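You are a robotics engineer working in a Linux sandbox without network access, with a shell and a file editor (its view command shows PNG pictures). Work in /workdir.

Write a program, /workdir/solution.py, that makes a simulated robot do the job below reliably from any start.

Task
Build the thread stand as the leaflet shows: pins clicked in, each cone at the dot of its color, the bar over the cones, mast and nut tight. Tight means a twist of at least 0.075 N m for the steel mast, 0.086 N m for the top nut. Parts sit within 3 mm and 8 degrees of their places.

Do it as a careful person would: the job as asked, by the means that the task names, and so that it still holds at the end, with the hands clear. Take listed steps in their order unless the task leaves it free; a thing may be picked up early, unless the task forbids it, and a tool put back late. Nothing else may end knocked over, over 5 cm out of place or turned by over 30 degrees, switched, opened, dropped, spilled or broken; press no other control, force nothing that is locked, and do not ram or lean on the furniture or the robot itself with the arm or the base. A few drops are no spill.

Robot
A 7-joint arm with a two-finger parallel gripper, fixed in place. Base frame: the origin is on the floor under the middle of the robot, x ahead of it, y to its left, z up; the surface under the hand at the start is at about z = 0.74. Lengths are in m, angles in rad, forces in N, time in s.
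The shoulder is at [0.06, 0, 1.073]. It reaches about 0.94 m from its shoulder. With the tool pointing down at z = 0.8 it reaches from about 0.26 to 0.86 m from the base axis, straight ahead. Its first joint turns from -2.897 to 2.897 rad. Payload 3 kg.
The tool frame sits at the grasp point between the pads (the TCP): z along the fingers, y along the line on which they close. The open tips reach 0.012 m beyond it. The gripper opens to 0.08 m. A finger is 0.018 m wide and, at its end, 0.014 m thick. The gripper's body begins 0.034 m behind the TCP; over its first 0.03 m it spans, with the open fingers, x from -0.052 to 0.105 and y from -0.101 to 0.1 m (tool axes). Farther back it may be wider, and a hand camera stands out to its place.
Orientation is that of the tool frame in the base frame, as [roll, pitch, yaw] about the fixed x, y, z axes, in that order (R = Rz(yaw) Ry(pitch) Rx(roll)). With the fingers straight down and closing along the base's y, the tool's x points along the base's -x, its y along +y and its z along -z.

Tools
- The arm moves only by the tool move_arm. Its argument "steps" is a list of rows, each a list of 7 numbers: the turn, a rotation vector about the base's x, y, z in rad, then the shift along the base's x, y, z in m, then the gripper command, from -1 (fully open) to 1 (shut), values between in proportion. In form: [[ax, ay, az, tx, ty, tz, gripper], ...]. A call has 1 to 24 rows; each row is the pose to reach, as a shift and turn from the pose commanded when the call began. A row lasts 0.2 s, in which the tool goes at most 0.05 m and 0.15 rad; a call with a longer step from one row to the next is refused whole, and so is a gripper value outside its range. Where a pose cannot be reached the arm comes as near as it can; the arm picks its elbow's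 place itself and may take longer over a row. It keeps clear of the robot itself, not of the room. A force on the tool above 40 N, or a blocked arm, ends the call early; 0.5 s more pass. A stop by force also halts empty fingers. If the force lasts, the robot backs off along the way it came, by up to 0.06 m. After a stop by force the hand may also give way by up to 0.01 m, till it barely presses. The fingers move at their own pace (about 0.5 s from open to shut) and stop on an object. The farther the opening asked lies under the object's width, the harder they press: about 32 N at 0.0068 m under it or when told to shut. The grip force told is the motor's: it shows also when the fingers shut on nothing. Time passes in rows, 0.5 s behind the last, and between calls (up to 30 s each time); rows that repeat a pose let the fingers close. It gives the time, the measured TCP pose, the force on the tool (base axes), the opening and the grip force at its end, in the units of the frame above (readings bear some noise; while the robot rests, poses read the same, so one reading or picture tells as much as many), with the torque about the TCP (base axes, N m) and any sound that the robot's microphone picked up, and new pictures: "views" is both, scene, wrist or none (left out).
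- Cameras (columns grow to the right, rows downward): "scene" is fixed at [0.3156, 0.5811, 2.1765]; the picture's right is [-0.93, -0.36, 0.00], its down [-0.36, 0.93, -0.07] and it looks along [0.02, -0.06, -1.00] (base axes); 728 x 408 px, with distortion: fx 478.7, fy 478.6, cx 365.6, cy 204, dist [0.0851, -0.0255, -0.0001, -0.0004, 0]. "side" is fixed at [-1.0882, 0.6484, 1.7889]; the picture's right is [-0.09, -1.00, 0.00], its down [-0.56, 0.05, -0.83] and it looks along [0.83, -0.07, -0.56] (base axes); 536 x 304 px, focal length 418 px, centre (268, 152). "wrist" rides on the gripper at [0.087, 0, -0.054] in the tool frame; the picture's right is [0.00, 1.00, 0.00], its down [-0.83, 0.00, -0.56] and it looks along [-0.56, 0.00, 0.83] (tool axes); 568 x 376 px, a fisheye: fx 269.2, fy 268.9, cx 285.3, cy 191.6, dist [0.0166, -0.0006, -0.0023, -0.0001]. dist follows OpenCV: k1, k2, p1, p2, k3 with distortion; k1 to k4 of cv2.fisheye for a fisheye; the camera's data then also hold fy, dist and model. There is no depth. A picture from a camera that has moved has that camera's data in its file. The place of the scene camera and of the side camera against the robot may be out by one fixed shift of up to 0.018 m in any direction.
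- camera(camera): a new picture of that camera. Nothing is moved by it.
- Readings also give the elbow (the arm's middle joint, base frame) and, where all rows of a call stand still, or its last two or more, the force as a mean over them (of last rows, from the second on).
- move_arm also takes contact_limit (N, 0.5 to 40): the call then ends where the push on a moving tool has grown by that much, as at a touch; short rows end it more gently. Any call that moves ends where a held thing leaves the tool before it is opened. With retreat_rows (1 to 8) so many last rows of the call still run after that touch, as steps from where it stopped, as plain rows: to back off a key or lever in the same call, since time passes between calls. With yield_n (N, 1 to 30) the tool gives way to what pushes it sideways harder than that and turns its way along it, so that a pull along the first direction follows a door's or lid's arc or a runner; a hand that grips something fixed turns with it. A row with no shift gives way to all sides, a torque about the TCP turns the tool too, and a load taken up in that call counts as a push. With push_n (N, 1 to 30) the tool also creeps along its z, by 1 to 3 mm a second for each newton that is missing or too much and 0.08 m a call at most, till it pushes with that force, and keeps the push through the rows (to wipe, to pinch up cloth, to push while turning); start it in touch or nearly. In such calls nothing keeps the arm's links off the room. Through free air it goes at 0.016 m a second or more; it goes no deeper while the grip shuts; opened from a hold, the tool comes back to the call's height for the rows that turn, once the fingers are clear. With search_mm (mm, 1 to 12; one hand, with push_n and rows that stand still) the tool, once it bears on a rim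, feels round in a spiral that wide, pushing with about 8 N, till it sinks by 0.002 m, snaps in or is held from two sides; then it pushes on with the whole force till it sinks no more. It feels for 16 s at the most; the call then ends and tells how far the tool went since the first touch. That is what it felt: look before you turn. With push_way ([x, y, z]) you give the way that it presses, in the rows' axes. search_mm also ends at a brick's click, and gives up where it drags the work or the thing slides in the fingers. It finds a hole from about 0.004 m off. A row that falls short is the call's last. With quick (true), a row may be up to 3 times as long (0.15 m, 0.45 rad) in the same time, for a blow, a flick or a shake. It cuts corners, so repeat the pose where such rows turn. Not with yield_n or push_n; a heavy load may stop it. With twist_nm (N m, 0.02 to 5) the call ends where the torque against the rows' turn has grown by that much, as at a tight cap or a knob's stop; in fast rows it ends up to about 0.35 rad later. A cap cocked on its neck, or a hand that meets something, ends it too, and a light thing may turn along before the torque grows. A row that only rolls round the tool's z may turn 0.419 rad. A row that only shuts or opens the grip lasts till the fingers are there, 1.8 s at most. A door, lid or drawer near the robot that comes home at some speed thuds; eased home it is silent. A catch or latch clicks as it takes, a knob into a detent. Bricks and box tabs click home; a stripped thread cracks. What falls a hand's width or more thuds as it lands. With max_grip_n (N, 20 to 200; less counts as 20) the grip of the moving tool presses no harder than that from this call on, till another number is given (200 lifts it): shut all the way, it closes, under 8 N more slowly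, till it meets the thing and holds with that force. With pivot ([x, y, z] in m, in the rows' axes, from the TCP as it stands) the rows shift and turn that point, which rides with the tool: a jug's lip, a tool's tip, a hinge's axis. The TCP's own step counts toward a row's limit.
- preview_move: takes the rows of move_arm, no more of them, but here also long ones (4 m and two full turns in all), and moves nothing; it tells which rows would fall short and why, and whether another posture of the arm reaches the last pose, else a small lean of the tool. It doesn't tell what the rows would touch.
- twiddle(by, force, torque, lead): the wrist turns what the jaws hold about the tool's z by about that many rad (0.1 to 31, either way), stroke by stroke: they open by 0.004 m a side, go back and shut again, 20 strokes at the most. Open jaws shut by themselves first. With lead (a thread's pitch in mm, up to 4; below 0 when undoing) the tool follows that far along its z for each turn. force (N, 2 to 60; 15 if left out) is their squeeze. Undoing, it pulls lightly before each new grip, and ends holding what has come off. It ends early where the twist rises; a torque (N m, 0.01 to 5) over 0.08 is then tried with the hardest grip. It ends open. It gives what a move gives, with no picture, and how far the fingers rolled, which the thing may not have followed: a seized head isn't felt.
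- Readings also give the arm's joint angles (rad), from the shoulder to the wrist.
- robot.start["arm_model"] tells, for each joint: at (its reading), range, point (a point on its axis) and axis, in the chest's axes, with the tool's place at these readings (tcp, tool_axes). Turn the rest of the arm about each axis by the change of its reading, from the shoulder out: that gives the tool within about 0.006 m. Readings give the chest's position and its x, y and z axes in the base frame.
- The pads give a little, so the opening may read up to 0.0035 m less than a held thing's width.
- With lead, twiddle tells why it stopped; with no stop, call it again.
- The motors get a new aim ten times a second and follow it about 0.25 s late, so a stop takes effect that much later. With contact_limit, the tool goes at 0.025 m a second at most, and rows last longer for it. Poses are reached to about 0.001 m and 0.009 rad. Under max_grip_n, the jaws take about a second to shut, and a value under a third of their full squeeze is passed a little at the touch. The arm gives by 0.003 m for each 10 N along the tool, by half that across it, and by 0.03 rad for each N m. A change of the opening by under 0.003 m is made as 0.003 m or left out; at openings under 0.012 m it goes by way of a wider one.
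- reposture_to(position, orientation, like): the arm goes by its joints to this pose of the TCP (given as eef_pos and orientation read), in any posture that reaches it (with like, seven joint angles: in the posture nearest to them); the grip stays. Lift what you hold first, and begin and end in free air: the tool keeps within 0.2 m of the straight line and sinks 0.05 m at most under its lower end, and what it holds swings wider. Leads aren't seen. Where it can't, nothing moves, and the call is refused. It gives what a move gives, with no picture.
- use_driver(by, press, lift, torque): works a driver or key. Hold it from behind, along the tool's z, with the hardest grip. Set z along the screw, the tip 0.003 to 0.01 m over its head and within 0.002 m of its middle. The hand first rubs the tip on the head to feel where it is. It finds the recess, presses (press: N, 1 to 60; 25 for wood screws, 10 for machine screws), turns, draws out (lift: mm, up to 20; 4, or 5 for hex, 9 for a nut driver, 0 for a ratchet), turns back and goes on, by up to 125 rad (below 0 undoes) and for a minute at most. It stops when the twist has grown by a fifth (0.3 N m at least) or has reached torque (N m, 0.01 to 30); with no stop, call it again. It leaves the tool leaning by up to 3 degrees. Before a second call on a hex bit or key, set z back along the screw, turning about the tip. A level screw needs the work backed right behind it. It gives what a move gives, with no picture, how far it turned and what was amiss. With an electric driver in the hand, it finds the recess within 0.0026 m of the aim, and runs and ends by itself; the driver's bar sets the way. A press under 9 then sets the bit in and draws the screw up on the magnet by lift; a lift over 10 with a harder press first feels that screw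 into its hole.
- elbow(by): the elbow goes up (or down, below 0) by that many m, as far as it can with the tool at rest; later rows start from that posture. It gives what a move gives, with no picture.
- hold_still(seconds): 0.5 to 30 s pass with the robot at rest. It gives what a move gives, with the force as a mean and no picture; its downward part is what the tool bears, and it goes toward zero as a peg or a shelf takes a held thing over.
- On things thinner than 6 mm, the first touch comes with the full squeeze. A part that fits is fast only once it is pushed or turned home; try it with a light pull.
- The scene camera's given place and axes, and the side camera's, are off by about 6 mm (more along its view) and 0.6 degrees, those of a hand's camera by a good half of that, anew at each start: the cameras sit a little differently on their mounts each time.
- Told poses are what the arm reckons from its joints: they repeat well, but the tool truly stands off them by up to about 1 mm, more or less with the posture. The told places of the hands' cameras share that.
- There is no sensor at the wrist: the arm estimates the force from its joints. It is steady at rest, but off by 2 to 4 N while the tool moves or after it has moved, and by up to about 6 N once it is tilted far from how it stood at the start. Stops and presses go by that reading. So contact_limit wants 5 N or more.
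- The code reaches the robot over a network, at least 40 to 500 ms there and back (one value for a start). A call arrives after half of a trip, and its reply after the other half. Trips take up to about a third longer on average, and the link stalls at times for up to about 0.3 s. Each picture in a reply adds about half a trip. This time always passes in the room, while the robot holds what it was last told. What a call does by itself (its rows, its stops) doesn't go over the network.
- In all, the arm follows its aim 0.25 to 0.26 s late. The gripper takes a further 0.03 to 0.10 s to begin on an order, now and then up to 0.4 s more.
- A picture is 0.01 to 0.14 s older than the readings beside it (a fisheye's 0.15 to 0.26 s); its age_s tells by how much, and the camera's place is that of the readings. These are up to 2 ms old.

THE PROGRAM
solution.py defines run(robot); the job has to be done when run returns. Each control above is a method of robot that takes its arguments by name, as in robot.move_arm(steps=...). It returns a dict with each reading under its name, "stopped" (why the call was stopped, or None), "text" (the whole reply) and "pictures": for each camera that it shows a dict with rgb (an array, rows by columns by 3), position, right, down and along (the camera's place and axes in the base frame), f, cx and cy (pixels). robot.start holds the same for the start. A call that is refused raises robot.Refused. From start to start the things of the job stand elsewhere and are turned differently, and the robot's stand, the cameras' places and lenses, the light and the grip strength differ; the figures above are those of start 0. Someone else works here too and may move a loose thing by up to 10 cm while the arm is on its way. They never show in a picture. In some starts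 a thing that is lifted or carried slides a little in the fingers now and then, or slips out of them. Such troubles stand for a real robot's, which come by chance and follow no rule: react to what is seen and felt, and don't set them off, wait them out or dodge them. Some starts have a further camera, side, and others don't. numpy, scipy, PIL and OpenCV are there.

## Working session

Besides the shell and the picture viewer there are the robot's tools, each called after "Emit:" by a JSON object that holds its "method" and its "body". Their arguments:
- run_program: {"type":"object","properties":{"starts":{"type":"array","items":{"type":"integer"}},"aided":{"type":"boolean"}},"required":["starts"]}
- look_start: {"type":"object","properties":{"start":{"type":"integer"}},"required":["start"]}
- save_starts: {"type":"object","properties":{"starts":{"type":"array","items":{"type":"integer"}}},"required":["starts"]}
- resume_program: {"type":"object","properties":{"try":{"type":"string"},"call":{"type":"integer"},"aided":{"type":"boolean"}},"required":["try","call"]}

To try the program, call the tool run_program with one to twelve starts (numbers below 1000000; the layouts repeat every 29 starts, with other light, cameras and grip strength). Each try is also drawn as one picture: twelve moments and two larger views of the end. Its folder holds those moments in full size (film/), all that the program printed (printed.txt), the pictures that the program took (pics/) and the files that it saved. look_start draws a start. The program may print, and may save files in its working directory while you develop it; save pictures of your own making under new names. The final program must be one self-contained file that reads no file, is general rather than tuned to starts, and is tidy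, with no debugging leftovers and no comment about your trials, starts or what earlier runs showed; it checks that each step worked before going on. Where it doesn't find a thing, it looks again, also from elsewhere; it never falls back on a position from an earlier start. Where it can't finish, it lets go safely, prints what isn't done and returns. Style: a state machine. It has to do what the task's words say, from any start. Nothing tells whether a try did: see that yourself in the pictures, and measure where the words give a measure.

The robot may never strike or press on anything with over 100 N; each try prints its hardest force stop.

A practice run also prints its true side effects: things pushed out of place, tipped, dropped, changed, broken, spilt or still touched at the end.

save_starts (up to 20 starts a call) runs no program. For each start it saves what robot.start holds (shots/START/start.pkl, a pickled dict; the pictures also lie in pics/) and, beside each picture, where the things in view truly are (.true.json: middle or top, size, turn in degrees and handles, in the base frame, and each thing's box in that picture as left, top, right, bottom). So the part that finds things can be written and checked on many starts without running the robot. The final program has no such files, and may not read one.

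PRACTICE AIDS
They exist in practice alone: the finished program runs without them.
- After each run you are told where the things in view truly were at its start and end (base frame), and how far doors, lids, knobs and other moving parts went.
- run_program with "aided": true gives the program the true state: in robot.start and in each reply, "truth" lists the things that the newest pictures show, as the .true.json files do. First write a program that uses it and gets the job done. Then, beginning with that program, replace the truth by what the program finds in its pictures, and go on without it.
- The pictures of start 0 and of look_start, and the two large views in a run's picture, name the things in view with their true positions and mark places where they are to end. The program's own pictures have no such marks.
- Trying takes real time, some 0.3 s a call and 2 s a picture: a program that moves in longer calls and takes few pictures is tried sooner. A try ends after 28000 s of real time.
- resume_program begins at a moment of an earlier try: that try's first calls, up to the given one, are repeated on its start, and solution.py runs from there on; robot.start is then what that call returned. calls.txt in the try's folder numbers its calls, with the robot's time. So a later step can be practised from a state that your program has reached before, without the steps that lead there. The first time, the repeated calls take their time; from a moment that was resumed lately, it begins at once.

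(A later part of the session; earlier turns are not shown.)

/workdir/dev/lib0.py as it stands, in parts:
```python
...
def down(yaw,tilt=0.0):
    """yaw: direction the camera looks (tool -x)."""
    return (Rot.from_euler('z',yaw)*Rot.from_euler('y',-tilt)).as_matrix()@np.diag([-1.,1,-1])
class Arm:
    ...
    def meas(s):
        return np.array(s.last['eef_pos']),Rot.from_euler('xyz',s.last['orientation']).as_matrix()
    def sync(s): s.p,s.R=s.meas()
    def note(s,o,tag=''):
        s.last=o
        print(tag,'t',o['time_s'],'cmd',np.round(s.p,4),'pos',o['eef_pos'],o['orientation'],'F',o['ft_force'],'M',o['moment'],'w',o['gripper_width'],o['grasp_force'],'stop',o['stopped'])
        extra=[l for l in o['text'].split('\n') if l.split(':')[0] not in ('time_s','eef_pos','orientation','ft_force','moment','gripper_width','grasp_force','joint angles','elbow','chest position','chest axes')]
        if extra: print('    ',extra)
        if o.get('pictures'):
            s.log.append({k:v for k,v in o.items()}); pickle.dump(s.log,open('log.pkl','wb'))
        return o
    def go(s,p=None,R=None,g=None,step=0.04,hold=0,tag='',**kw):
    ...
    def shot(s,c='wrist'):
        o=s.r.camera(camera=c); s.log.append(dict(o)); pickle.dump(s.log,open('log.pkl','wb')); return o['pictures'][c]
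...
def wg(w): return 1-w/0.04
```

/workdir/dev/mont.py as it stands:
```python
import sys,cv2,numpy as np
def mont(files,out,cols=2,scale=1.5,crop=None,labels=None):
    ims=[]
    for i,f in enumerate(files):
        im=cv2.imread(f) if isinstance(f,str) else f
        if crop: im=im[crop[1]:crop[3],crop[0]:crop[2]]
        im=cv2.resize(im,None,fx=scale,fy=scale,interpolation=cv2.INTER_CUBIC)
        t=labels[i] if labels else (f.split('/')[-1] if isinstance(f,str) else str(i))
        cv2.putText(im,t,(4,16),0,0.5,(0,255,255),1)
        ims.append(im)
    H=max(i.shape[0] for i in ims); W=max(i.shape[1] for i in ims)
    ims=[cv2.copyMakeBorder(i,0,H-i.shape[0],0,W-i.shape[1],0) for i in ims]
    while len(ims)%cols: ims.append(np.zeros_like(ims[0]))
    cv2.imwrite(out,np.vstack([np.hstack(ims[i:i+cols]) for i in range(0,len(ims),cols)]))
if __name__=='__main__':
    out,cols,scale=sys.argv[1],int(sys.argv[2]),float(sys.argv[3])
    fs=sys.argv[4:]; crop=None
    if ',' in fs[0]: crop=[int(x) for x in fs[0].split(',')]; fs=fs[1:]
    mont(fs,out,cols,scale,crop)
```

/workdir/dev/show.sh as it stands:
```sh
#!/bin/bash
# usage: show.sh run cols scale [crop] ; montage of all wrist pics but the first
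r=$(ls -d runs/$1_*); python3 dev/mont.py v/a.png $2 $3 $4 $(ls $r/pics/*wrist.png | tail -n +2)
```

View /workdir/v/a.png

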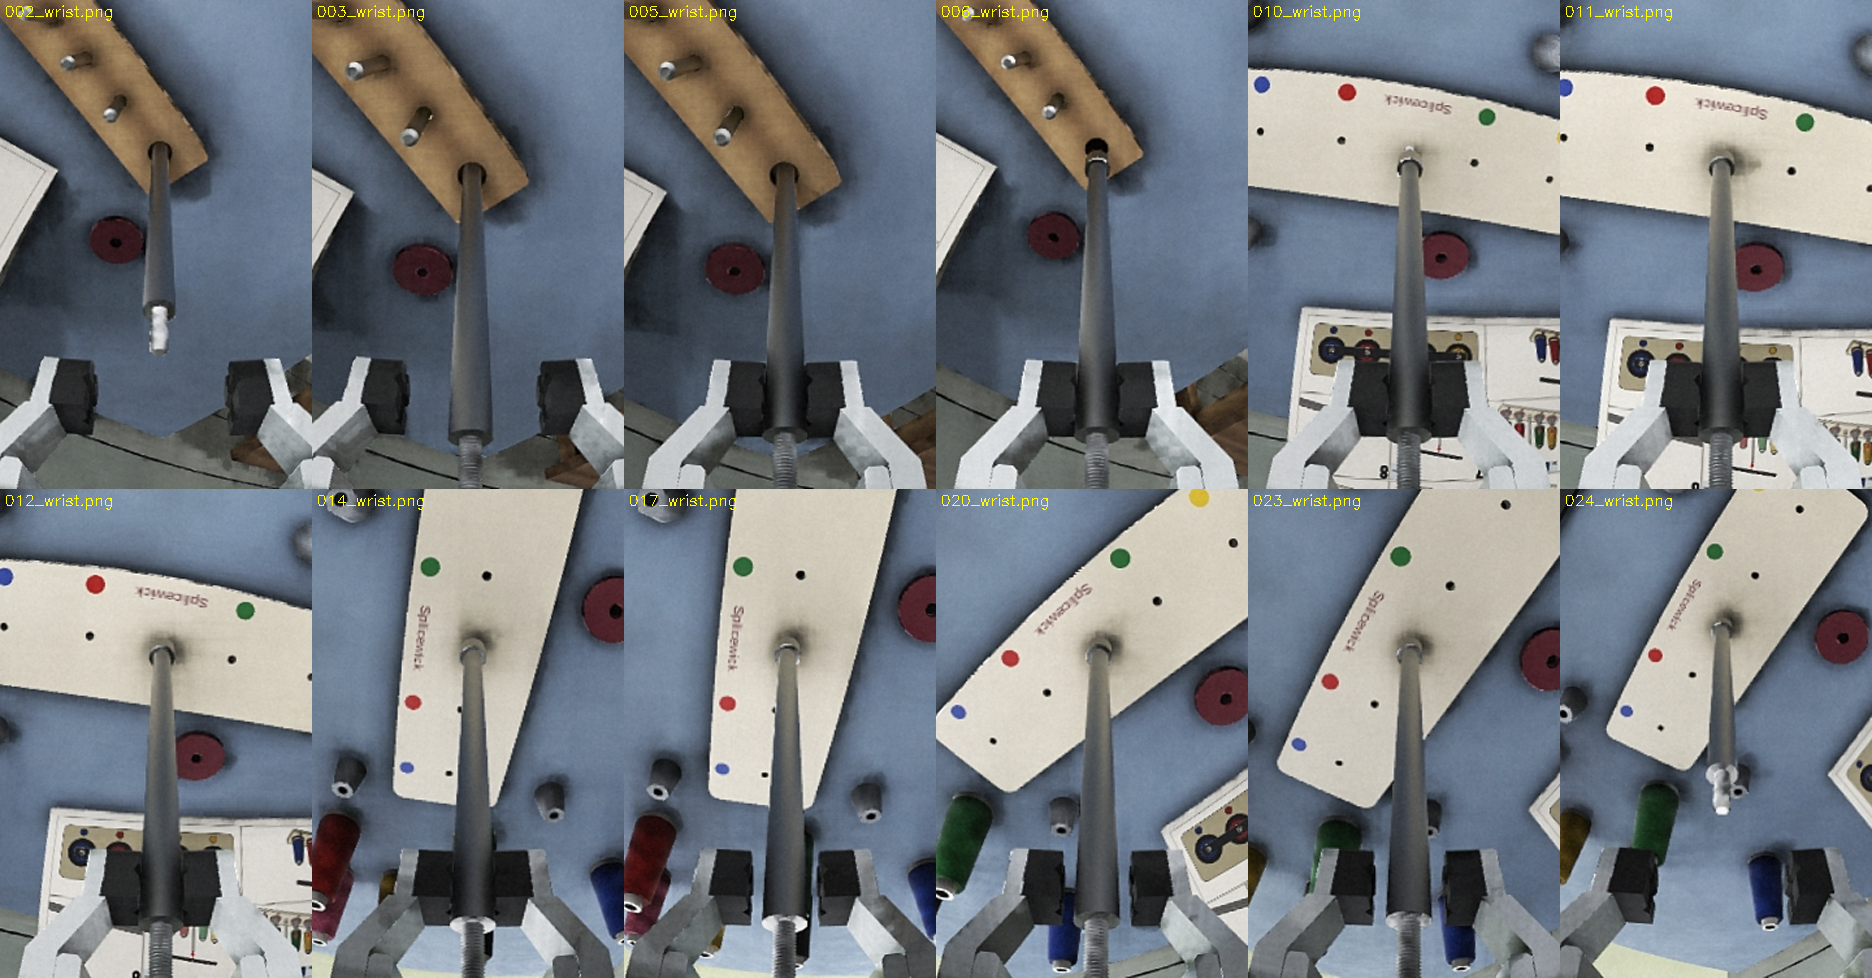

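```bash
cd /workdir && tail -4 runs/007_start0/calls.txt | cut -c1-200; cat dev/lib0.py > solution.py && cat >> solution.py <<'E'
def run(robot):
    a=Arm(robot); S=np.array([0.3455,0.4165]); y0=np.radians(-14); a.g=wg(0.04)
    a.go([*S,1.01],down(y0)); a.go([*S,0.9495],hold=3,tag='at')
    a.go(g=1,hold=4,tag='shut')
    for k in range(1,7):
        a.go(R=down(y0-k*0.02),hold=3,tag=f'turn {k*0.02}')
    a.go(g=wg(0.04),hold=4,tag='open'); a.go([*S,1.03],views='wrist')
    pins=[(0.218,0.5923),(0.1968,0.6283),(0.1754,0.665),(0.1537,0.701)]
    u=np.array([0.7071,-0.7071])
    for k,(s,yaw,tilt) in enumerate([(-0.125,-20,0),(-0.055,-10,12)]):
        R=down(np.radians(30),np.radians(tilt)); a.g=wg(0.024)
        a.go([*a.p[:2],1.03]); a.go([*pins[k],1.03],R); a.go([*pins[k],0.86],hold=2,views='wrist')
        a.go([*pins[k],0.822],contact_limit=8,tag='down',views='wrist')
        a.go(g=1,hold=4,tag='shut',views='wrist'); a.go([*pins[k],0.88],step=0.02,hold=2,views='wrist',tag='up')
        H=S+u*s; R=down(np.radians(yaw),np.radians(tilt))
        a.go([*a.p[:2],1.03]); a.go([*H,1.03],R); a.go([*H,0.84],hold=2,views='wrist',tag='over')
        a.go([*H,0.81],contact_limit=6,tag='touch',views='wrist')
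        a.go(push_n=25,search_mm=4,push_way=[0,0,-1],hold=3,tag='search',views='wrist')
        a.go(a.p+[0,0,0.001],hold=3,tag='pull')
        a.go(a.p+[0,0,0.001],hold=3,tag='pull')
        a.go(g=wg(0.024),hold=3); a.go(a.p+[0,0,0.04],hold=2,views='wrist')
E
```

```text
15 125.3 s camera
16 136.8 s twiddle
17 136.8 s camera
18 138.2 s move_arm
```

Emit:
{"method": "resume_program", "body": {"try": "007_start0", "call": 18}}

```text
start 0: the program ran to its end; ended at 211 s after 41 calls; force stops 0; side effects: none; picture: runs/008_start0/film.png
truly, at the start (base frame, m): thread stand base middle [0.347, 0.417, 0.754], turned -45.0 degrees; felt pad middle [-0.074, 0.639, 0.744], turned -48.0 degrees; cone holder middle [0.05, 0.542, 0.756], turned 140.0 degrees; yellow thread cone middle [0.559, 0.147, 0.796], turned 98.0 degrees; felt pad middle [0.181, 0.844, 0.744], turned 111.0 degrees; cone holder middle [0.204, 0.412, 0.756], turned 162.0 degrees; green thread cone middle [0.536, 0.288, 0.796], turned 7.0 degrees; felt pad middle [0.383, 0.526, 0.744], turned -90.0 degrees; cone holder middle [0.526, 0.39, 0.756], turned 87.0 degrees; red thread cone middle [0.434, 0.167, 0.796], turned -24.0 degrees; felt pad middle [0.114, 0.495, 0.744], turned 24.0 degrees; cone holder middle [0.384, 0.24, 0.756], turned 45.0 degrees; blue thread cone middle [0.707, 0.393, 0.796], turned 124.0 degrees; thread guide bar middle [0.197, 0.297, 0.745], turned 128.0 degrees; spool pin middle [0.218, 0.592, 0.788], turned -60.0 degrees; spool pin middle [0.197, 0.628, 0.788], turned -60.0 degrees
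truly, at the end (base frame, m): thread stand base middle [0.346, 0.416, 0.754], turned -45.0 degrees; felt pad middle [-0.074, 0.639, 0.744], turned -48.0 degrees; cone holder middle [0.05, 0.542, 0.756], turned 140.0 degrees; yellow thread cone middle [0.559, 0.147, 0.796], turned 98.0 degrees; felt pad middle [0.181, 0.844, 0.744], turned 111.0 degrees; cone holder middle [0.204, 0.412, 0.756], turned 162.0 degrees; green thread cone middle [0.536, 0.288, 0.796], turned 7.0 degrees; felt pad middle [0.383, 0.526, 0.744], turned -90.0 degrees; cone holder middle [0.526, 0.39, 0.756], turned 87.0 degrees; red thread cone middle [0.434, 0.167, 0.796], turned -24.0 degrees; felt pad middle [0.114, 0.495, 0.744], turned 24.0 degrees; cone holder middle [0.384, 0.24, 0.756], turned 45.0 degrees; blue thread cone middle [0.707, 0.393, 0.796], turned 124.0 degrees; thread guide bar middle [0.197, 0.297, 0.745], turned 128.0 degrees; spool pin middle [0.258, 0.505, 0.787], turned -110.0 degrees; spool pin middle [0.309, 0.455, 0.787], turned -98.0 degrees
ed pose is now the measured one ['mean force: [-2.06, -2.39, 10.34]', 'the tool went since the first touch: [0.0004, 0.0004, -0.0013]', 'heard: snap', 'stopped in row 4: it sank and bears again, or is held from two sides; the commanded pose is now the measured one']
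23 pull t 174.7 pos [0.2576, 0.5063, 0.8198] [-3.135, 0.004, 2.791] F [-1.9, -0.5, -2.8] M [-0.09, -0.23, 0.12] w 0.009 32.3 stop None ['mean force: [-1.73, -0.24, -2.59]']
24 pull t 176.1 pos [0.2575, 0.5061, 0.8198] [-3.135, 0.004, 2.791] F [-2.0, -0.5, -5.9] M [-0.06, -0.25, 0.12] w 0.009 31.9 stop None ['mean force: [-1.82, -0.11, -5.48]']
30 down t 187.1 pos [0.1962, 0.6283, 0.8218] [3.14, 0.21, -2.62] F [-2.0, -1.0, 0.6] M [0.09, -0.27, 0.19] w 0.024 0.1 stop None []
31 shut t 188.9 pos [0.1962, 0.6283, 0.8219] [3.14, 0.211, -2.62] F [-1.8, -1.3, 0.7] M [0.1, -0.28, 0.19] w 0.009 31.7 stop None ['mean force: [-1.94, -1.2, 0.76]']
32 up t 190.5 pos [0.1966, 0.6286, 0.8797] [3.14, 0.21, -2.62] F [-2.6, -0.6, -2.2] M [0.11, -0.33, 0.14] w 0.009 31.9 stop None ['mean force: [-2.82, -0.89, -2.16]']
35 over t 196.4 pos [0.3061, 0.4566, 0.8399] [3.14, 0.208, 2.964] F [-1.5, -0.5, -1.9] M [-0.08, -0.22, 0.13] w 0.009 32.1 stop None ['mean force: [-1.45, -0.29, -1.68]']
36 touch t 197.8 pos [0.3063, 0.4568, 0.83] [3.14, 0.208, 2.964] F [-1.1, -0.8, -0.5] M [0.03, -0.14, 0.13] w 0.009 31.6 stop stopped in row 1: the force on the tool changed by as much as was asked; the commanded pose now lies on the row's line, as far along as the tool got ["stopped in row 1: the force on the tool changed by as much as was asked; the commanded pose now lies on the row's line, as far along as the tool got"]
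37 search t 204.4 pos [0.3094, 0.4549, 0.8196] [-3.14, 0.213, 2.965] F [-2.8, -1.9, 2.1] M [-0.05, -0.17, 0.24] w 0.009 31.9 stop stopped in row 4: it sank and bears again, or is held from two sides; the commanded pose is now the measured one ['mean force: [-1.74, -1.96, 8.64]', 'the tool went since the first touch: [0.0031, -0.0021, -0.0103]', 'heard: snap', 'stopped in row 4: it sank and bears again, or is held from two sides; the commanded pose is now the measured one']
38 pull t 205.9 pos [0.3095, 0.4554, 0.8195] [-3.138, 0.211, 2.965] F [-3.3, -2.4, -2.0] M [-0.09, -0.14, 0.23] w 0.009 31.9 stop None ['mean force: [-3.21, -2.34, -1.48]']
39 pull t 207.2 pos [0.3094, 0.4551, 0.8196] [-3.141, 0.211, 2.965] F [-2.6, -0.2, -6.4] M [0.01, -0.18, 0.21] w 0.009 31.8 stop None ['mean force: [-2.36, -0.05, -6.05]']
```

```bash
cd /workdir && sed -e 's/the commanded pose[^]]*//g' -e 's/stop stopped in row [0-9]*://' runs/008_start0/printed.txt | head -16 | cut -c1-290; dev/show.sh 008 9 1.1 194,60,384,376
```

```text
2 at t 140.6 pos [0.3451, 0.4166, 0.9491] [-3.14, -0.002, 2.896] F [-1.4, -0.6, 0.3] M [-0.01, -0.19, 0.2] w 0.04 0.0 stop None ['mean force: [-1.29, -0.47, 0.04]']
3 shut t 142.4 pos [0.3451, 0.4165, 0.9491] [-3.14, -0.002, 2.896] F [-1.6, -1.3, 0.4] M [0.01, -0.18, 0.22] w 0.0118 32.6 stop None ['mean force: [-1.56, -1.17, 0.31]']
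4 turn 0.02 t 143.7 pos [0.3451, 0.4164, 0.9491] [-3.14, -0.002, 2.887] F [-1.5, -1.5, 0.4] M [0.03, -0.18, 0.5] w 0.0118 32.6 stop None ['mean force: [-1.5, -1.56, 0.31]']
5 turn 0.04 t 145.1 pos [0.3451, 0.4164, 0.9491] [-3.14, -0.002, 2.866] F [-0.9, -1.4, 0.6] M [0.07, -0.19, 0.39] w 0.0118 31.9 stop None ['mean force: [-0.9, -1.44, 0.47]']
6 turn 0.06 t 146.5 pos [0.3451, 0.4164, 0.9491] [-3.14, -0.002, 2.847] F [-0.8, -0.9, 0.6] M [0.05, -0.1, 0.38] w 0.0118 32.0 stop None ['mean force: [-0.76, -0.99, 0.65]']
7 turn 0.08 t 147.8 pos [0.3451, 0.4164, 0.9491] [-3.14, -0.002, 2.827] F [-0.4, -1.0, 0.4] M [0.07, -0.13, 0.38] w 0.0118 32.2 stop None ['mean force: [-0.42, -1.02, 0.4]']
8 turn 0.1 t 149.2 pos [0.3451, 0.4164, 0.9491] [-3.14, -0.002, 2.806] F [-0.9, -1.1, 0.3] M [0.01, -0.14, 0.37] w 0.0122 31.7 stop None ['mean force: [-0.84, -1.06, 0.23]']
9 turn 0.12 t 150.6 pos [0.3451, 0.4164, 0.9491] [-3.14, -0.002, 2.787] F [-0.6, -1.6, 0.0] M [0.02, -0.14, 0.39] w 0.0122 31.9 stop None ['mean force: [-0.63, -1.52, -0.01]']
10 open t 152.3 pos [0.3451, 0.4164, 0.9492] [-3.14, -0.002, 2.777] F [-0.8, -1.5, 0.0] M [0.03, -0.1, 0.16] w 0.04 0.0 stop None ['mean force: [-0.8, -1.46, -0.05]']
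15 down t 160.5 pos [0.2178, 0.5928, 0.8221] [3.141, -0.001, -2.621] F [-0.8, -1.0, 1.5] M [0.01, -0.08, 0.16] w 0.024 0.1 stop None []
16 shut t 162.3 pos [0.2179, 0.5927, 0.8221] [3.141, -0.001, -2.621] F [-0.6, -1.1, 1.4] M [0.02, -0.09, 0.17] w 0.009 32.3 stop None ['mean force: [-0.67, -1.14, 1.42]']
17 up t 163.9 pos [0.2179, 0.5921, 0.8798] [3.141, -0.001, -2.621] F [-1.3, -2.1, -0.7] M [0.18, -0.25, 0.13] w 0.009 32.2 stop None ['mean force: [-1.22, -2.21, -0.59]']
20 over t 169.3 pos [0.2575, 0.5053, 0.8397] [3.138, 0.002, 2.789] F [-1.8, -0.4, 0.1] M [0.03, -0.27, -0.07] w 0.009 31.7 stop None ['mean force: [-1.52, -0.29, -0.27]']
21 touch t 170.9 pos [0.2568, 0.5047, 0.822] [3.142, 0.002, 2.789] F [-1.4, -1.3, -5.7] M [-0.03, -0.17, 0.11] w 0.009 31.9  the force on the tool changed by as much as was asked; ]
22 search t 173.3 pos [0.2577, 0.5065, 0.8198] [-3.135, 0.004, 2.791] F [-2.0, -1.0, -0.9] M [-0.15, -0.21, 0.12] w 0.009 32.0  it sank and bears again, or is held from two sides; ]', 'the tool went since the first touch: [0.0004, 0.0004, -0.0013]', 'heard: snap', 'stopped in row 4: it san
23 pull t 174.7 pos [0.2576, 0.5063, 0.8198] [-3.135, 0.004, 2.791] F [-1.9, -0.5, -2.8] M [-0.09, -0.23, 0.12] w 0.009 32.3 stop None ['mean force: [-1.73, -0.24, -2.59]']
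```

View /workdir/v/a.png

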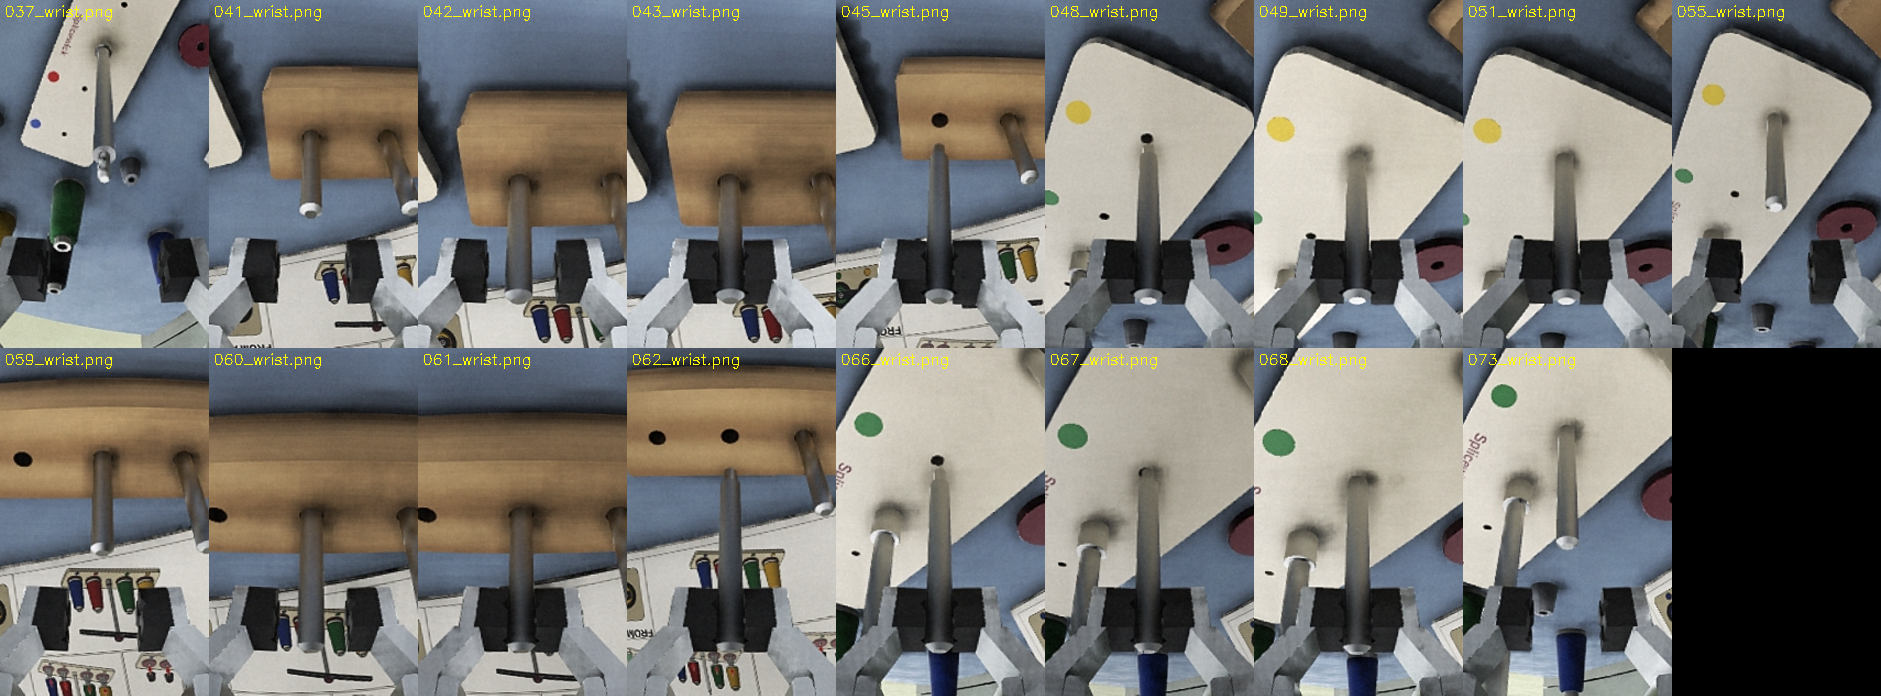

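```bash
cd /workdir && tail -1 runs/008_start0/calls.txt; cat >> dev/lib0.py <<'E'
def _note(s,o,tag=''):
    s.last=o
    extra=[l for l in o['text'].split('\n') if l.split(':')[0] not in ('time_s','eef_pos','orientation','ft_force','moment','gripper_width','grasp_force','joint angles','elbow','chest position','chest axes','pictures',"joints allow a turn about the tool's z of",'stopped','mean force') and not l.startswith('stopped')]
    s.n=getattr(s,'n',0)+1
    if tag or o['stopped'] or extra:
        print(s.n,tag,o['time_s'],o['eef_pos'],'F',o.get('mean force',o['ft_force']),'Mz',o['moment'][2],'w',o['gripper_width'],(o['stopped'] or '').split(';')[0][8:60],*extra)
    if o.get('pictures'):
        s.log.append({k:v for k,v in o.items()}); pickle.dump(s.log,open('log.pkl','wb'))
    return o
Arm.note=_note
def _settle(s,p,R=None):
    p=np.array(p); R=s.R if R is None else R; s.go(p,R,hold=1); es=[]
    for i in range(4):
        m,Rm=s.meas(); e=p-m; er=Rot.from_matrix(R@Rm.T).as_rotvec(); es.append((np.round(e*1e3,1).tolist(),round(np.linalg.norm(er[:2])*1e3)))
        if np.linalg.norm(e[:2])<0.0002: break
        s.go(s.p+e*[1,1,0],hold=1)
    print('  settle',es)
Arm.settle=_settle
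E
cat dev/lib0.py > solution.py && cat >> solution.py <<'E'
def run(robot):
    a=Arm(robot); S=np.array([0.3465,0.4165])
    pins=[(0.218,0.5923),(0.1968,0.6283),(0.1754,0.665),(0.1537,0.701)]
    u=np.array([0.7071,-0.7071]); D=np.radians
    for k,(s,yaw,tilt) in [(2,(0.055,100,12)),(3,(0.125,100,0))]:
        R=down(D(30),D(tilt)); a.g=wg(0.024)
        a.go([*a.p[:2],1.03]); a.go([*pins[k],1.03],R); a.settle([*pins[k],0.823])
        a.go(g=1,hold=4); a.go([*pins[k],0.88],step=0.02)
        H=S+u*s; R=down(D(yaw),D(tilt))
        a.go([*a.p[:2],1.07]); a.go([*H,1.07],R); a.settle([*H,0.835]); a.shot()
        a.go(a.p-[0,0,0.02],contact_limit=6,tag='touch')
        a.go(push_n=25,search_mm=4,push_way=[0,0,-1],hold=3,tag='search',views='wrist')
        a.go(g=wg(0.024),hold=3); a.go(a.p+[0,0,0.04])
    H=np.array([0.2577,0.5058])
    for name,P,w,zg,zh,zr in [('pad',(0.1135,0.4948),0.075,0.7535,0.848,0.80),('holder',(0.2037,0.4122),0.05,0.764,0.859,0.80),('cone',(0.5355,0.2884),0.06,0.832,0.93,0.845)]:
        R=down(D(70)); a.g=wg(w)
        a.go([*a.p[:2],1.03]); a.go([*P,1.03],R); a.settle([*P,zg+0.02]); a.go(a.p-[0,0,0.02],contact_limit=6,tag=name,views='wrist')
        a.go(g=1,hold=4,tag='shut',views='wrist'); a.go([*P,0.9],step=0.02)
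        a.go([*a.p[:2],1.1]); a.go([*H,1.1],down(D(-20))); a.settle([*H,zh]); a.shot()
        a.go([*a.p[:2],zr],contact_limit=6,tag='on',views='wrist')
        a.go(g=wg(w),hold=3); a.go([*a.p[:2],zh+0.03],hold=2,views='wrist')
E
```

```text
59 211.3 s move_arm
```

Emit:
{"method": "resume_program", "body": {"try": "008_start0", "call": 59}}

```text
start 0: the program ran to its end; ended at 370 s after 100 calls; force stops 0; side effects: none; picture: runs/009_start0/film.png
truly, at the start (base frame, m): thread stand base middle [0.347, 0.417, 0.754], turned -45.0 degrees; felt pad middle [-0.074, 0.639, 0.744], turned -48.0 degrees; cone holder middle [0.05, 0.542, 0.756], turned 140.0 degrees; yellow thread cone middle [0.559, 0.147, 0.796], turned 98.0 degrees; felt pad middle [0.181, 0.844, 0.744], turned 111.0 degrees; cone holder middle [0.204, 0.412, 0.756], turned 162.0 degrees; green thread cone middle [0.536, 0.288, 0.796], turned 7.0 degrees; felt pad middle [0.383, 0.526, 0.744], turned -90.0 degrees; cone holder middle [0.526, 0.39, 0.756], turned 87.0 degrees; red thread cone middle [0.434, 0.167, 0.796], turned -24.0 degrees; felt pad middle [0.114, 0.495, 0.744], turned 24.0 degrees; cone holder middle [0.384, 0.24, 0.756], turned 45.0 degrees; blue thread cone middle [0.707, 0.393, 0.796], turned 124.0 degrees; thread guide bar middle [0.197, 0.297, 0.745], turned 128.0 degrees; spool pin middle [0.218, 0.592, 0.788], turned -60.0 degrees; spool pin middle [0.197, 0.628, 0.788], turned -60.0 degrees
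truly, at the end (base frame, m): thread stand base middle [0.346, 0.416, 0.754], turned -45.0 degrees; felt pad middle [-0.074, 0.639, 0.744], turned -48.0 degrees; cone holder middle [0.05, 0.542, 0.756], turned 140.0 degrees; yellow thread cone middle [0.559, 0.147, 0.796], turned 98.0 degrees; felt pad middle [0.181, 0.844, 0.744], turned 111.0 degrees; cone holder middle [0.258, 0.505, 0.778], turned 71.0 degrees; green thread cone middle [0.258, 0.506, 0.818], turned -82.0 degrees; felt pad middle [0.383, 0.526, 0.744], turned -90.0 degrees; cone holder middle [0.526, 0.39, 0.756], turned 87.0 degrees; red thread cone middle [0.434, 0.167, 0.796], turned -24.0 degrees; felt pad middle [0.259, 0.504, 0.758], turned -64.0 degrees; cone holder middle [0.384, 0.24, 0.756], turned 45.0 degrees; blue thread cone middle [0.707, 0.393, 0.796], turned 124.0 degrees; thread guide bar middle [0.197, 0.297, 0.745], turned 128.0 degrees; spool pin middle [0.308, 0.455, 0.787], turned -99.0 degrees; spool pin middle [0.387, 0.378, 0.787], turned 24.0 degrees
  settle [([0.1, -0.2, -0.1], 4), ([0.0, -0.2, -0.3], 4)]
  settle [([-0.3, 0.1, 0.2], 4), ([-0.3, 0.1, -0.1], 4), ([-0.0, -0.9, 0.0], 4), ([0.8, 0.2, 0.0], 4)]
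14 touch 232.0 [0.3855, 0.3775, 0.8263] F [-2.8, -0.8, -2.5] Mz -0.07 w 0.008 in row 1: the force on the tool changed by as much a
15 search 244.4 [0.3887, 0.3795, 0.822] F [-3.64, -1.56, 7.12] Mz 0.13 w 0.0083 in row 4: it sank and bears again, or is held from t the tool went since the first touch: [0.003, 0.0019, -0.004] heard: snap
  settle [([-0.4, -0.3, 0.7], 9), ([-0.5, -0.3, 0.3], 7), ([0.7, 0.3, 0.3], 7), ([-0.7, -0.3, 0.3], 7)]
  settle [([-0.3, -0.2, 0.3], 8), ([-0.1, -0.2, 0.4], 6), ([-0.1, -0.1, 0.4], 6)]
32 touch 269.9 [0.4342, 0.3279, 0.8237] F [-0.6, -1.8, -6.4] Mz 0.09 w 0.009 in row 1: the force on the tool changed by as much a
33 search 272.4 [0.4365, 0.3288, 0.8206] F [-2.54, -2.09, 9.58] Mz 0.15 w 0.009 in row 4: it sank and bears again, or is held from t the tool went since the first touch: [0.001, -0.0001, -0.0024] heard: snap
  settle [([-0.4, 0.2, 0.5], 6), ([0.7, -0.2, 0.2], 6), ([-0.8, 0.3, 0.5], 6), ([0.6, -0.5, 0.2], 6)]
43 pad 286.4 [0.1135, 0.4946, 0.7531] F [-1.2, -1.7, -0.1] Mz 0.15 w 0.0749 
44 shut 288.2 [0.1135, 0.4946, 0.7533] F [-1.24, -1.64, -0.12] Mz 0.16 w 0.0368 
  settle [([-0.3, 0.6, 0.8], 6), ([0.1, -0.5, 0.4], 6), ([0.1, -0.5, 0.4], 6), ([-0.2, 0.7, 0.6], 6)]
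53 on 302.5 [0.2577, 0.5067, 0.8405] F [-0.8, 1.1, 0.1] Mz 0.11 w 0.0368 in row 1: the force on the tool changed by as much a
  settle [([0.5, 1.2, -0.3], 8), ([-0.4, -0.4, -0.4], 8), ([-0.4, -0.3, -0.4], 8), ([0.5, 0.1, -0.4], 8)]
63 holder 317.2 [0.2033, 0.4119, 0.7645] F [-1.4, -0.6, -0.6] Mz 0.15 w 0.0499 
64 shut 319.0 [0.2034, 0.4118, 0.7645] F [-1.6, -0.7, -0.62] Mz 0.09 w 0.0269 
  settle [([0.2, 0.3, -0.3], 4), ([0.1, 0.3, -0.5], 4), ([0.1, 0.3, -0.5], 4), ([-0.1, -0.3, -0.5], 4)]
73 on 334.8 [0.2575, 0.5057, 0.7998] F [-1.2, -1.7, -0.3] Mz 0.07 w 0.0269 
  settle [([0.3, 0.0, -0.1], 2), ([0.3, 0.0, -0.4], 2), ([-0.8, 0.6, -0.4], 2), ([0.2, 0.2, -0.2], 2)]
83 cone 349.3 [0.5349, 0.289, 0.8325] F [-0.9, 0.0, -1.0] Mz 0.03 w 0.0602 
84 shut 351.1 [0.5351, 0.2889, 0.8325] F [-0.95, -0.32, 0.85] Mz 0.04 w 0.039 
  settle [([0.1, 0.3, 0.3], 4), ([0.2, 0.6, -0.5], 4), ([-0.3, -0.7, 0.1], 4), ([0.2, 0.5, -0.1], 4)]
93 on 366.9 [0.2579, 0.5059, 0.8543] F [-1.7, -0.3, -0.7] Mz 0.06 w 0.039 in row 3: the force on the tool changed by as much a
```

```bash
cd /workdir && dev/show.sh 009 8 1.1 174,60,394,376
```

```text
(no output)
```

View /workdir/v/a.png

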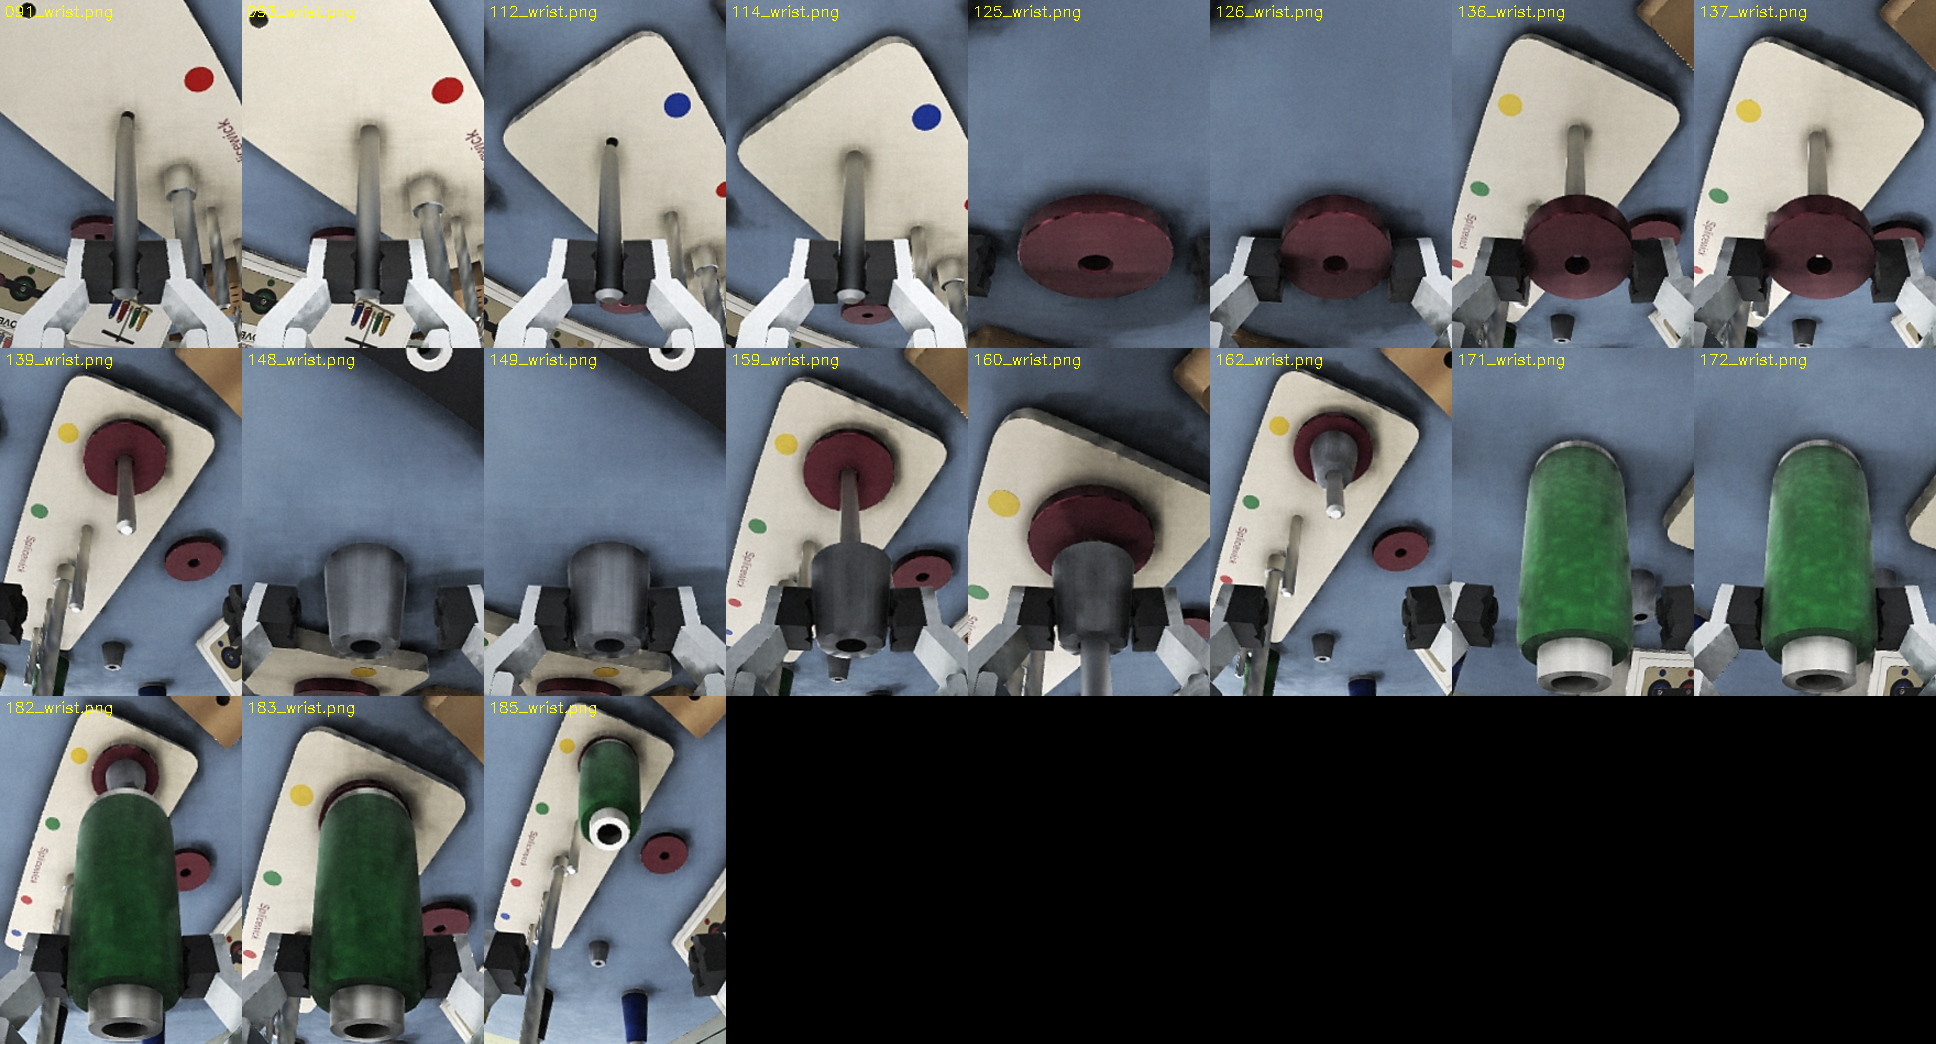

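```bash
cd /workdir && tail -1 runs/009_start0/calls.txt; cat dev/lib0.py > solution.py && cat >> solution.py <<'E'
def run(robot):
    a=Arm(robot); S=np.array([0.3465,0.4163]); D=np.radians
    a.go([*a.p[:2],1.05]); a.go([*S,1.02],down(D(45)),hold=2,views='wrist'); a.go(R=down(D(135)),hold=2,views='wrist')
    P=(0.1962,0.2976); a.g=wg(0.04)
    a.go([*P,1.02],down(D(128))); a.go([*P,0.7745]); a.go(a.p-[0,0,0.02],contact_limit=6,tag='bar')
    a.go(g=1,hold=4,tag='shut',views='wrist'); a.go([*P,0.9],step=0.02)
    a.go([*P,1.03]); a.go([*S,1.03],down(D(135))); a.settle([*S,1.0]); a.shot()
    a.go([*a.p[:2],0.96],contact_limit=5,tag='on',views='wrist')
    a.go(push_n=8,search_mm=3,hold=3,tag='search',views='wrist')
    a.go(g=wg(0.04),hold=3); a.go([*a.p[:2],1.03],hold=2,views='wrist')
    P=(0.3251,0.1623); a.g=wg(0.045)
    a.go([*a.p[:2],1.06]); a.go([*P,1.06],down(D(120))); a.go([*P,0.777]); a.go(a.p-[0,0,0.02],contact_limit=6,tag='nut')
    a.go(g=1,hold=4,tag='shut',views='wrist'); a.go([*P,0.9],step=0.02)
    a.go([*P,1.04]); a.go([*S,1.04],down(D(135))); a.settle([*S,1.005]); a.shot()
    a.go([*a.p[:2],0.98],contact_limit=5,tag='on',views='wrist')
    a.go(R=down(D(45)),push_n=5,tag='turn',views='wrist')
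    for i in range(4):
        o=a.note(robot.twiddle(by=12,force=15,torque=0.15,lead=1.0),'tw'); a.sync(); a.shot()
        if o['stopped']: break
    a.g=wg(0.045); a.go(a.p+[0,0,0.08],hold=2,views='wrist',tag='up')
E
```

```text
159 370.1 s move_arm
```

Emit:
{"method": "resume_program", "body": {"try": "009_start0", "call": 159}}

```text
start 0: the program ran to its end; ended at 578 s after 43 calls; force stops 0; side effects: none; picture: runs/010_start0/film.png
truly, at the start (base frame, m): thread stand base middle [0.347, 0.417, 0.754], turned -45.0 degrees; felt pad middle [-0.074, 0.639, 0.744], turned -48.0 degrees; cone holder middle [0.05, 0.542, 0.756], turned 140.0 degrees; yellow thread cone middle [0.559, 0.147, 0.796], turned 98.0 degrees; felt pad middle [0.181, 0.844, 0.744], turned 111.0 degrees; cone holder middle [0.204, 0.412, 0.756], turned 162.0 degrees; green thread cone middle [0.536, 0.288, 0.796], turned 7.0 degrees; felt pad middle [0.383, 0.526, 0.744], turned -90.0 degrees; cone holder middle [0.526, 0.39, 0.756], turned 87.0 degrees; red thread cone middle [0.434, 0.167, 0.796], turned -24.0 degrees; felt pad middle [0.114, 0.495, 0.744], turned 24.0 degrees; cone holder middle [0.384, 0.24, 0.756], turned 45.0 degrees; blue thread cone middle [0.707, 0.393, 0.796], turned 124.0 degrees; thread guide bar middle [0.197, 0.297, 0.745], turned 128.0 degrees; spool pin middle [0.218, 0.592, 0.788], turned -60.0 degrees; spool pin middle [0.197, 0.628, 0.788], turned -60.0 degrees
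truly, at the end (base frame, m): thread stand base middle [0.346, 0.416, 0.754], turned -45.0 degrees; felt pad middle [-0.074, 0.639, 0.744], turned -48.0 degrees; cone holder middle [0.05, 0.542, 0.756], turned 140.0 degrees; yellow thread cone middle [0.559, 0.147, 0.796], turned 98.0 degrees; felt pad middle [0.181, 0.844, 0.744], turned 111.0 degrees; cone holder middle [0.258, 0.505, 0.778], turned 71.0 degrees; green thread cone middle [0.258, 0.506, 0.818], turned -82.0 degrees; felt pad middle [0.383, 0.526, 0.744], turned -90.0 degrees; cone holder middle [0.526, 0.39, 0.756], turned 87.0 degrees; red thread cone middle [0.434, 0.167, 0.796], turned -24.0 degrees; felt pad middle [0.259, 0.504, 0.758], turned -64.0 degrees; cone holder middle [0.384, 0.24, 0.756], turned 45.0 degrees; blue thread cone middle [0.707, 0.393, 0.796], turned 124.0 degrees; thread guide bar middle [0.347, 0.416, 0.964], turned 139.0 degrees; spool pin middle [0.258, 0.505, 0.787], turned -110.0 degrees; spool pin middle [0.307, 0.455, 0.787], turned -99.0 degrees
6 bar 382.9 [0.1966, 0.2972, 0.7547] F [-2.3, -0.8, 0.5] Mz 0.09 w 0.04 
7 shut 384.7 [0.1967, 0.2971, 0.7547] F [-1.99, -1.03, 0.9] Mz 0.04 w 0.0176 
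  settle [([0.3, 0.3, -0.3], 4), ([-0.7, -0.1, -0.4], 4), ([0.2, 0.2, 0.0], 4), ([0.1, 0.2, 0.0], 4)]
16 on 396.8 [0.3462, 0.4172, 0.9737] F [-1.2, -1.7, 1.7] Mz 0.11 w 0.0176 in row 2: the force on the tool changed by as much a
17 search 402.8 [0.3468, 0.4156, 0.9737] F [-3.53, -3.0, 7.49] Mz 0.06 w 0.0176 in row 4: it sank and bears again, or is held from t the tool went since the first touch: [0.0006, -0.0015, 0.0]
23 nut 413.0 [0.3263, 0.1623, 0.757] F [-1.7, 0.6, 1.4] Mz 0.08 w 0.0448 
24 shut 414.7 [0.3258, 0.162, 0.757] F [-1.64, 0.79, 0.85] Mz 0.05 w 0.0272 
  settle [([-0.3, -0.1, 0.0], 3), ([-0.3, -0.1, -0.2], 3), ([-0.2, -0.1, -0.1], 3), ([-0.3, -0.1, -0.1], 3)]
33 on 426.9 [0.346, 0.4161, 0.992] F [-1.9, -1.8, 0.6] Mz 0.13 w 0.0272 in row 1: the force on the tool changed by as much a
34 turn 429.9 [0.346, 0.4162, 0.9917] F [-2.8, -1.5, 5.2] Mz 0.06 w 0.0272 
35 tw 478.7 [0.3458, 0.4165, 0.9897] F [-1.34, -1.25, -0.19] Mz 0.07 w 0.0422  fingers rolled: 12.008 strokes: 6
36 tw 528.3 [0.3457, 0.4163, 0.9879] F [-1.03, -0.8, -0.65] Mz 0.19 w 0.0422  fingers rolled: 12.008 strokes: 6
37 tw 576.3 [0.3455, 0.416, 0.987] F [-1.73, -1.36, -0.3] Mz 0.02 w 0.0432 t at the wrist rose to the torque asked for fingers rolled: 11.17 strokes: 6
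38 up 577.8 [0.3455, 0.4157, 1.0671] F [-2.0, -2.13, -1.47] Mz 0.05 w 0.0461
```

```bash
cd /workdir && dev/show.sh 010 7 1.1 174,60,394,376
```

```text
(no output)
```

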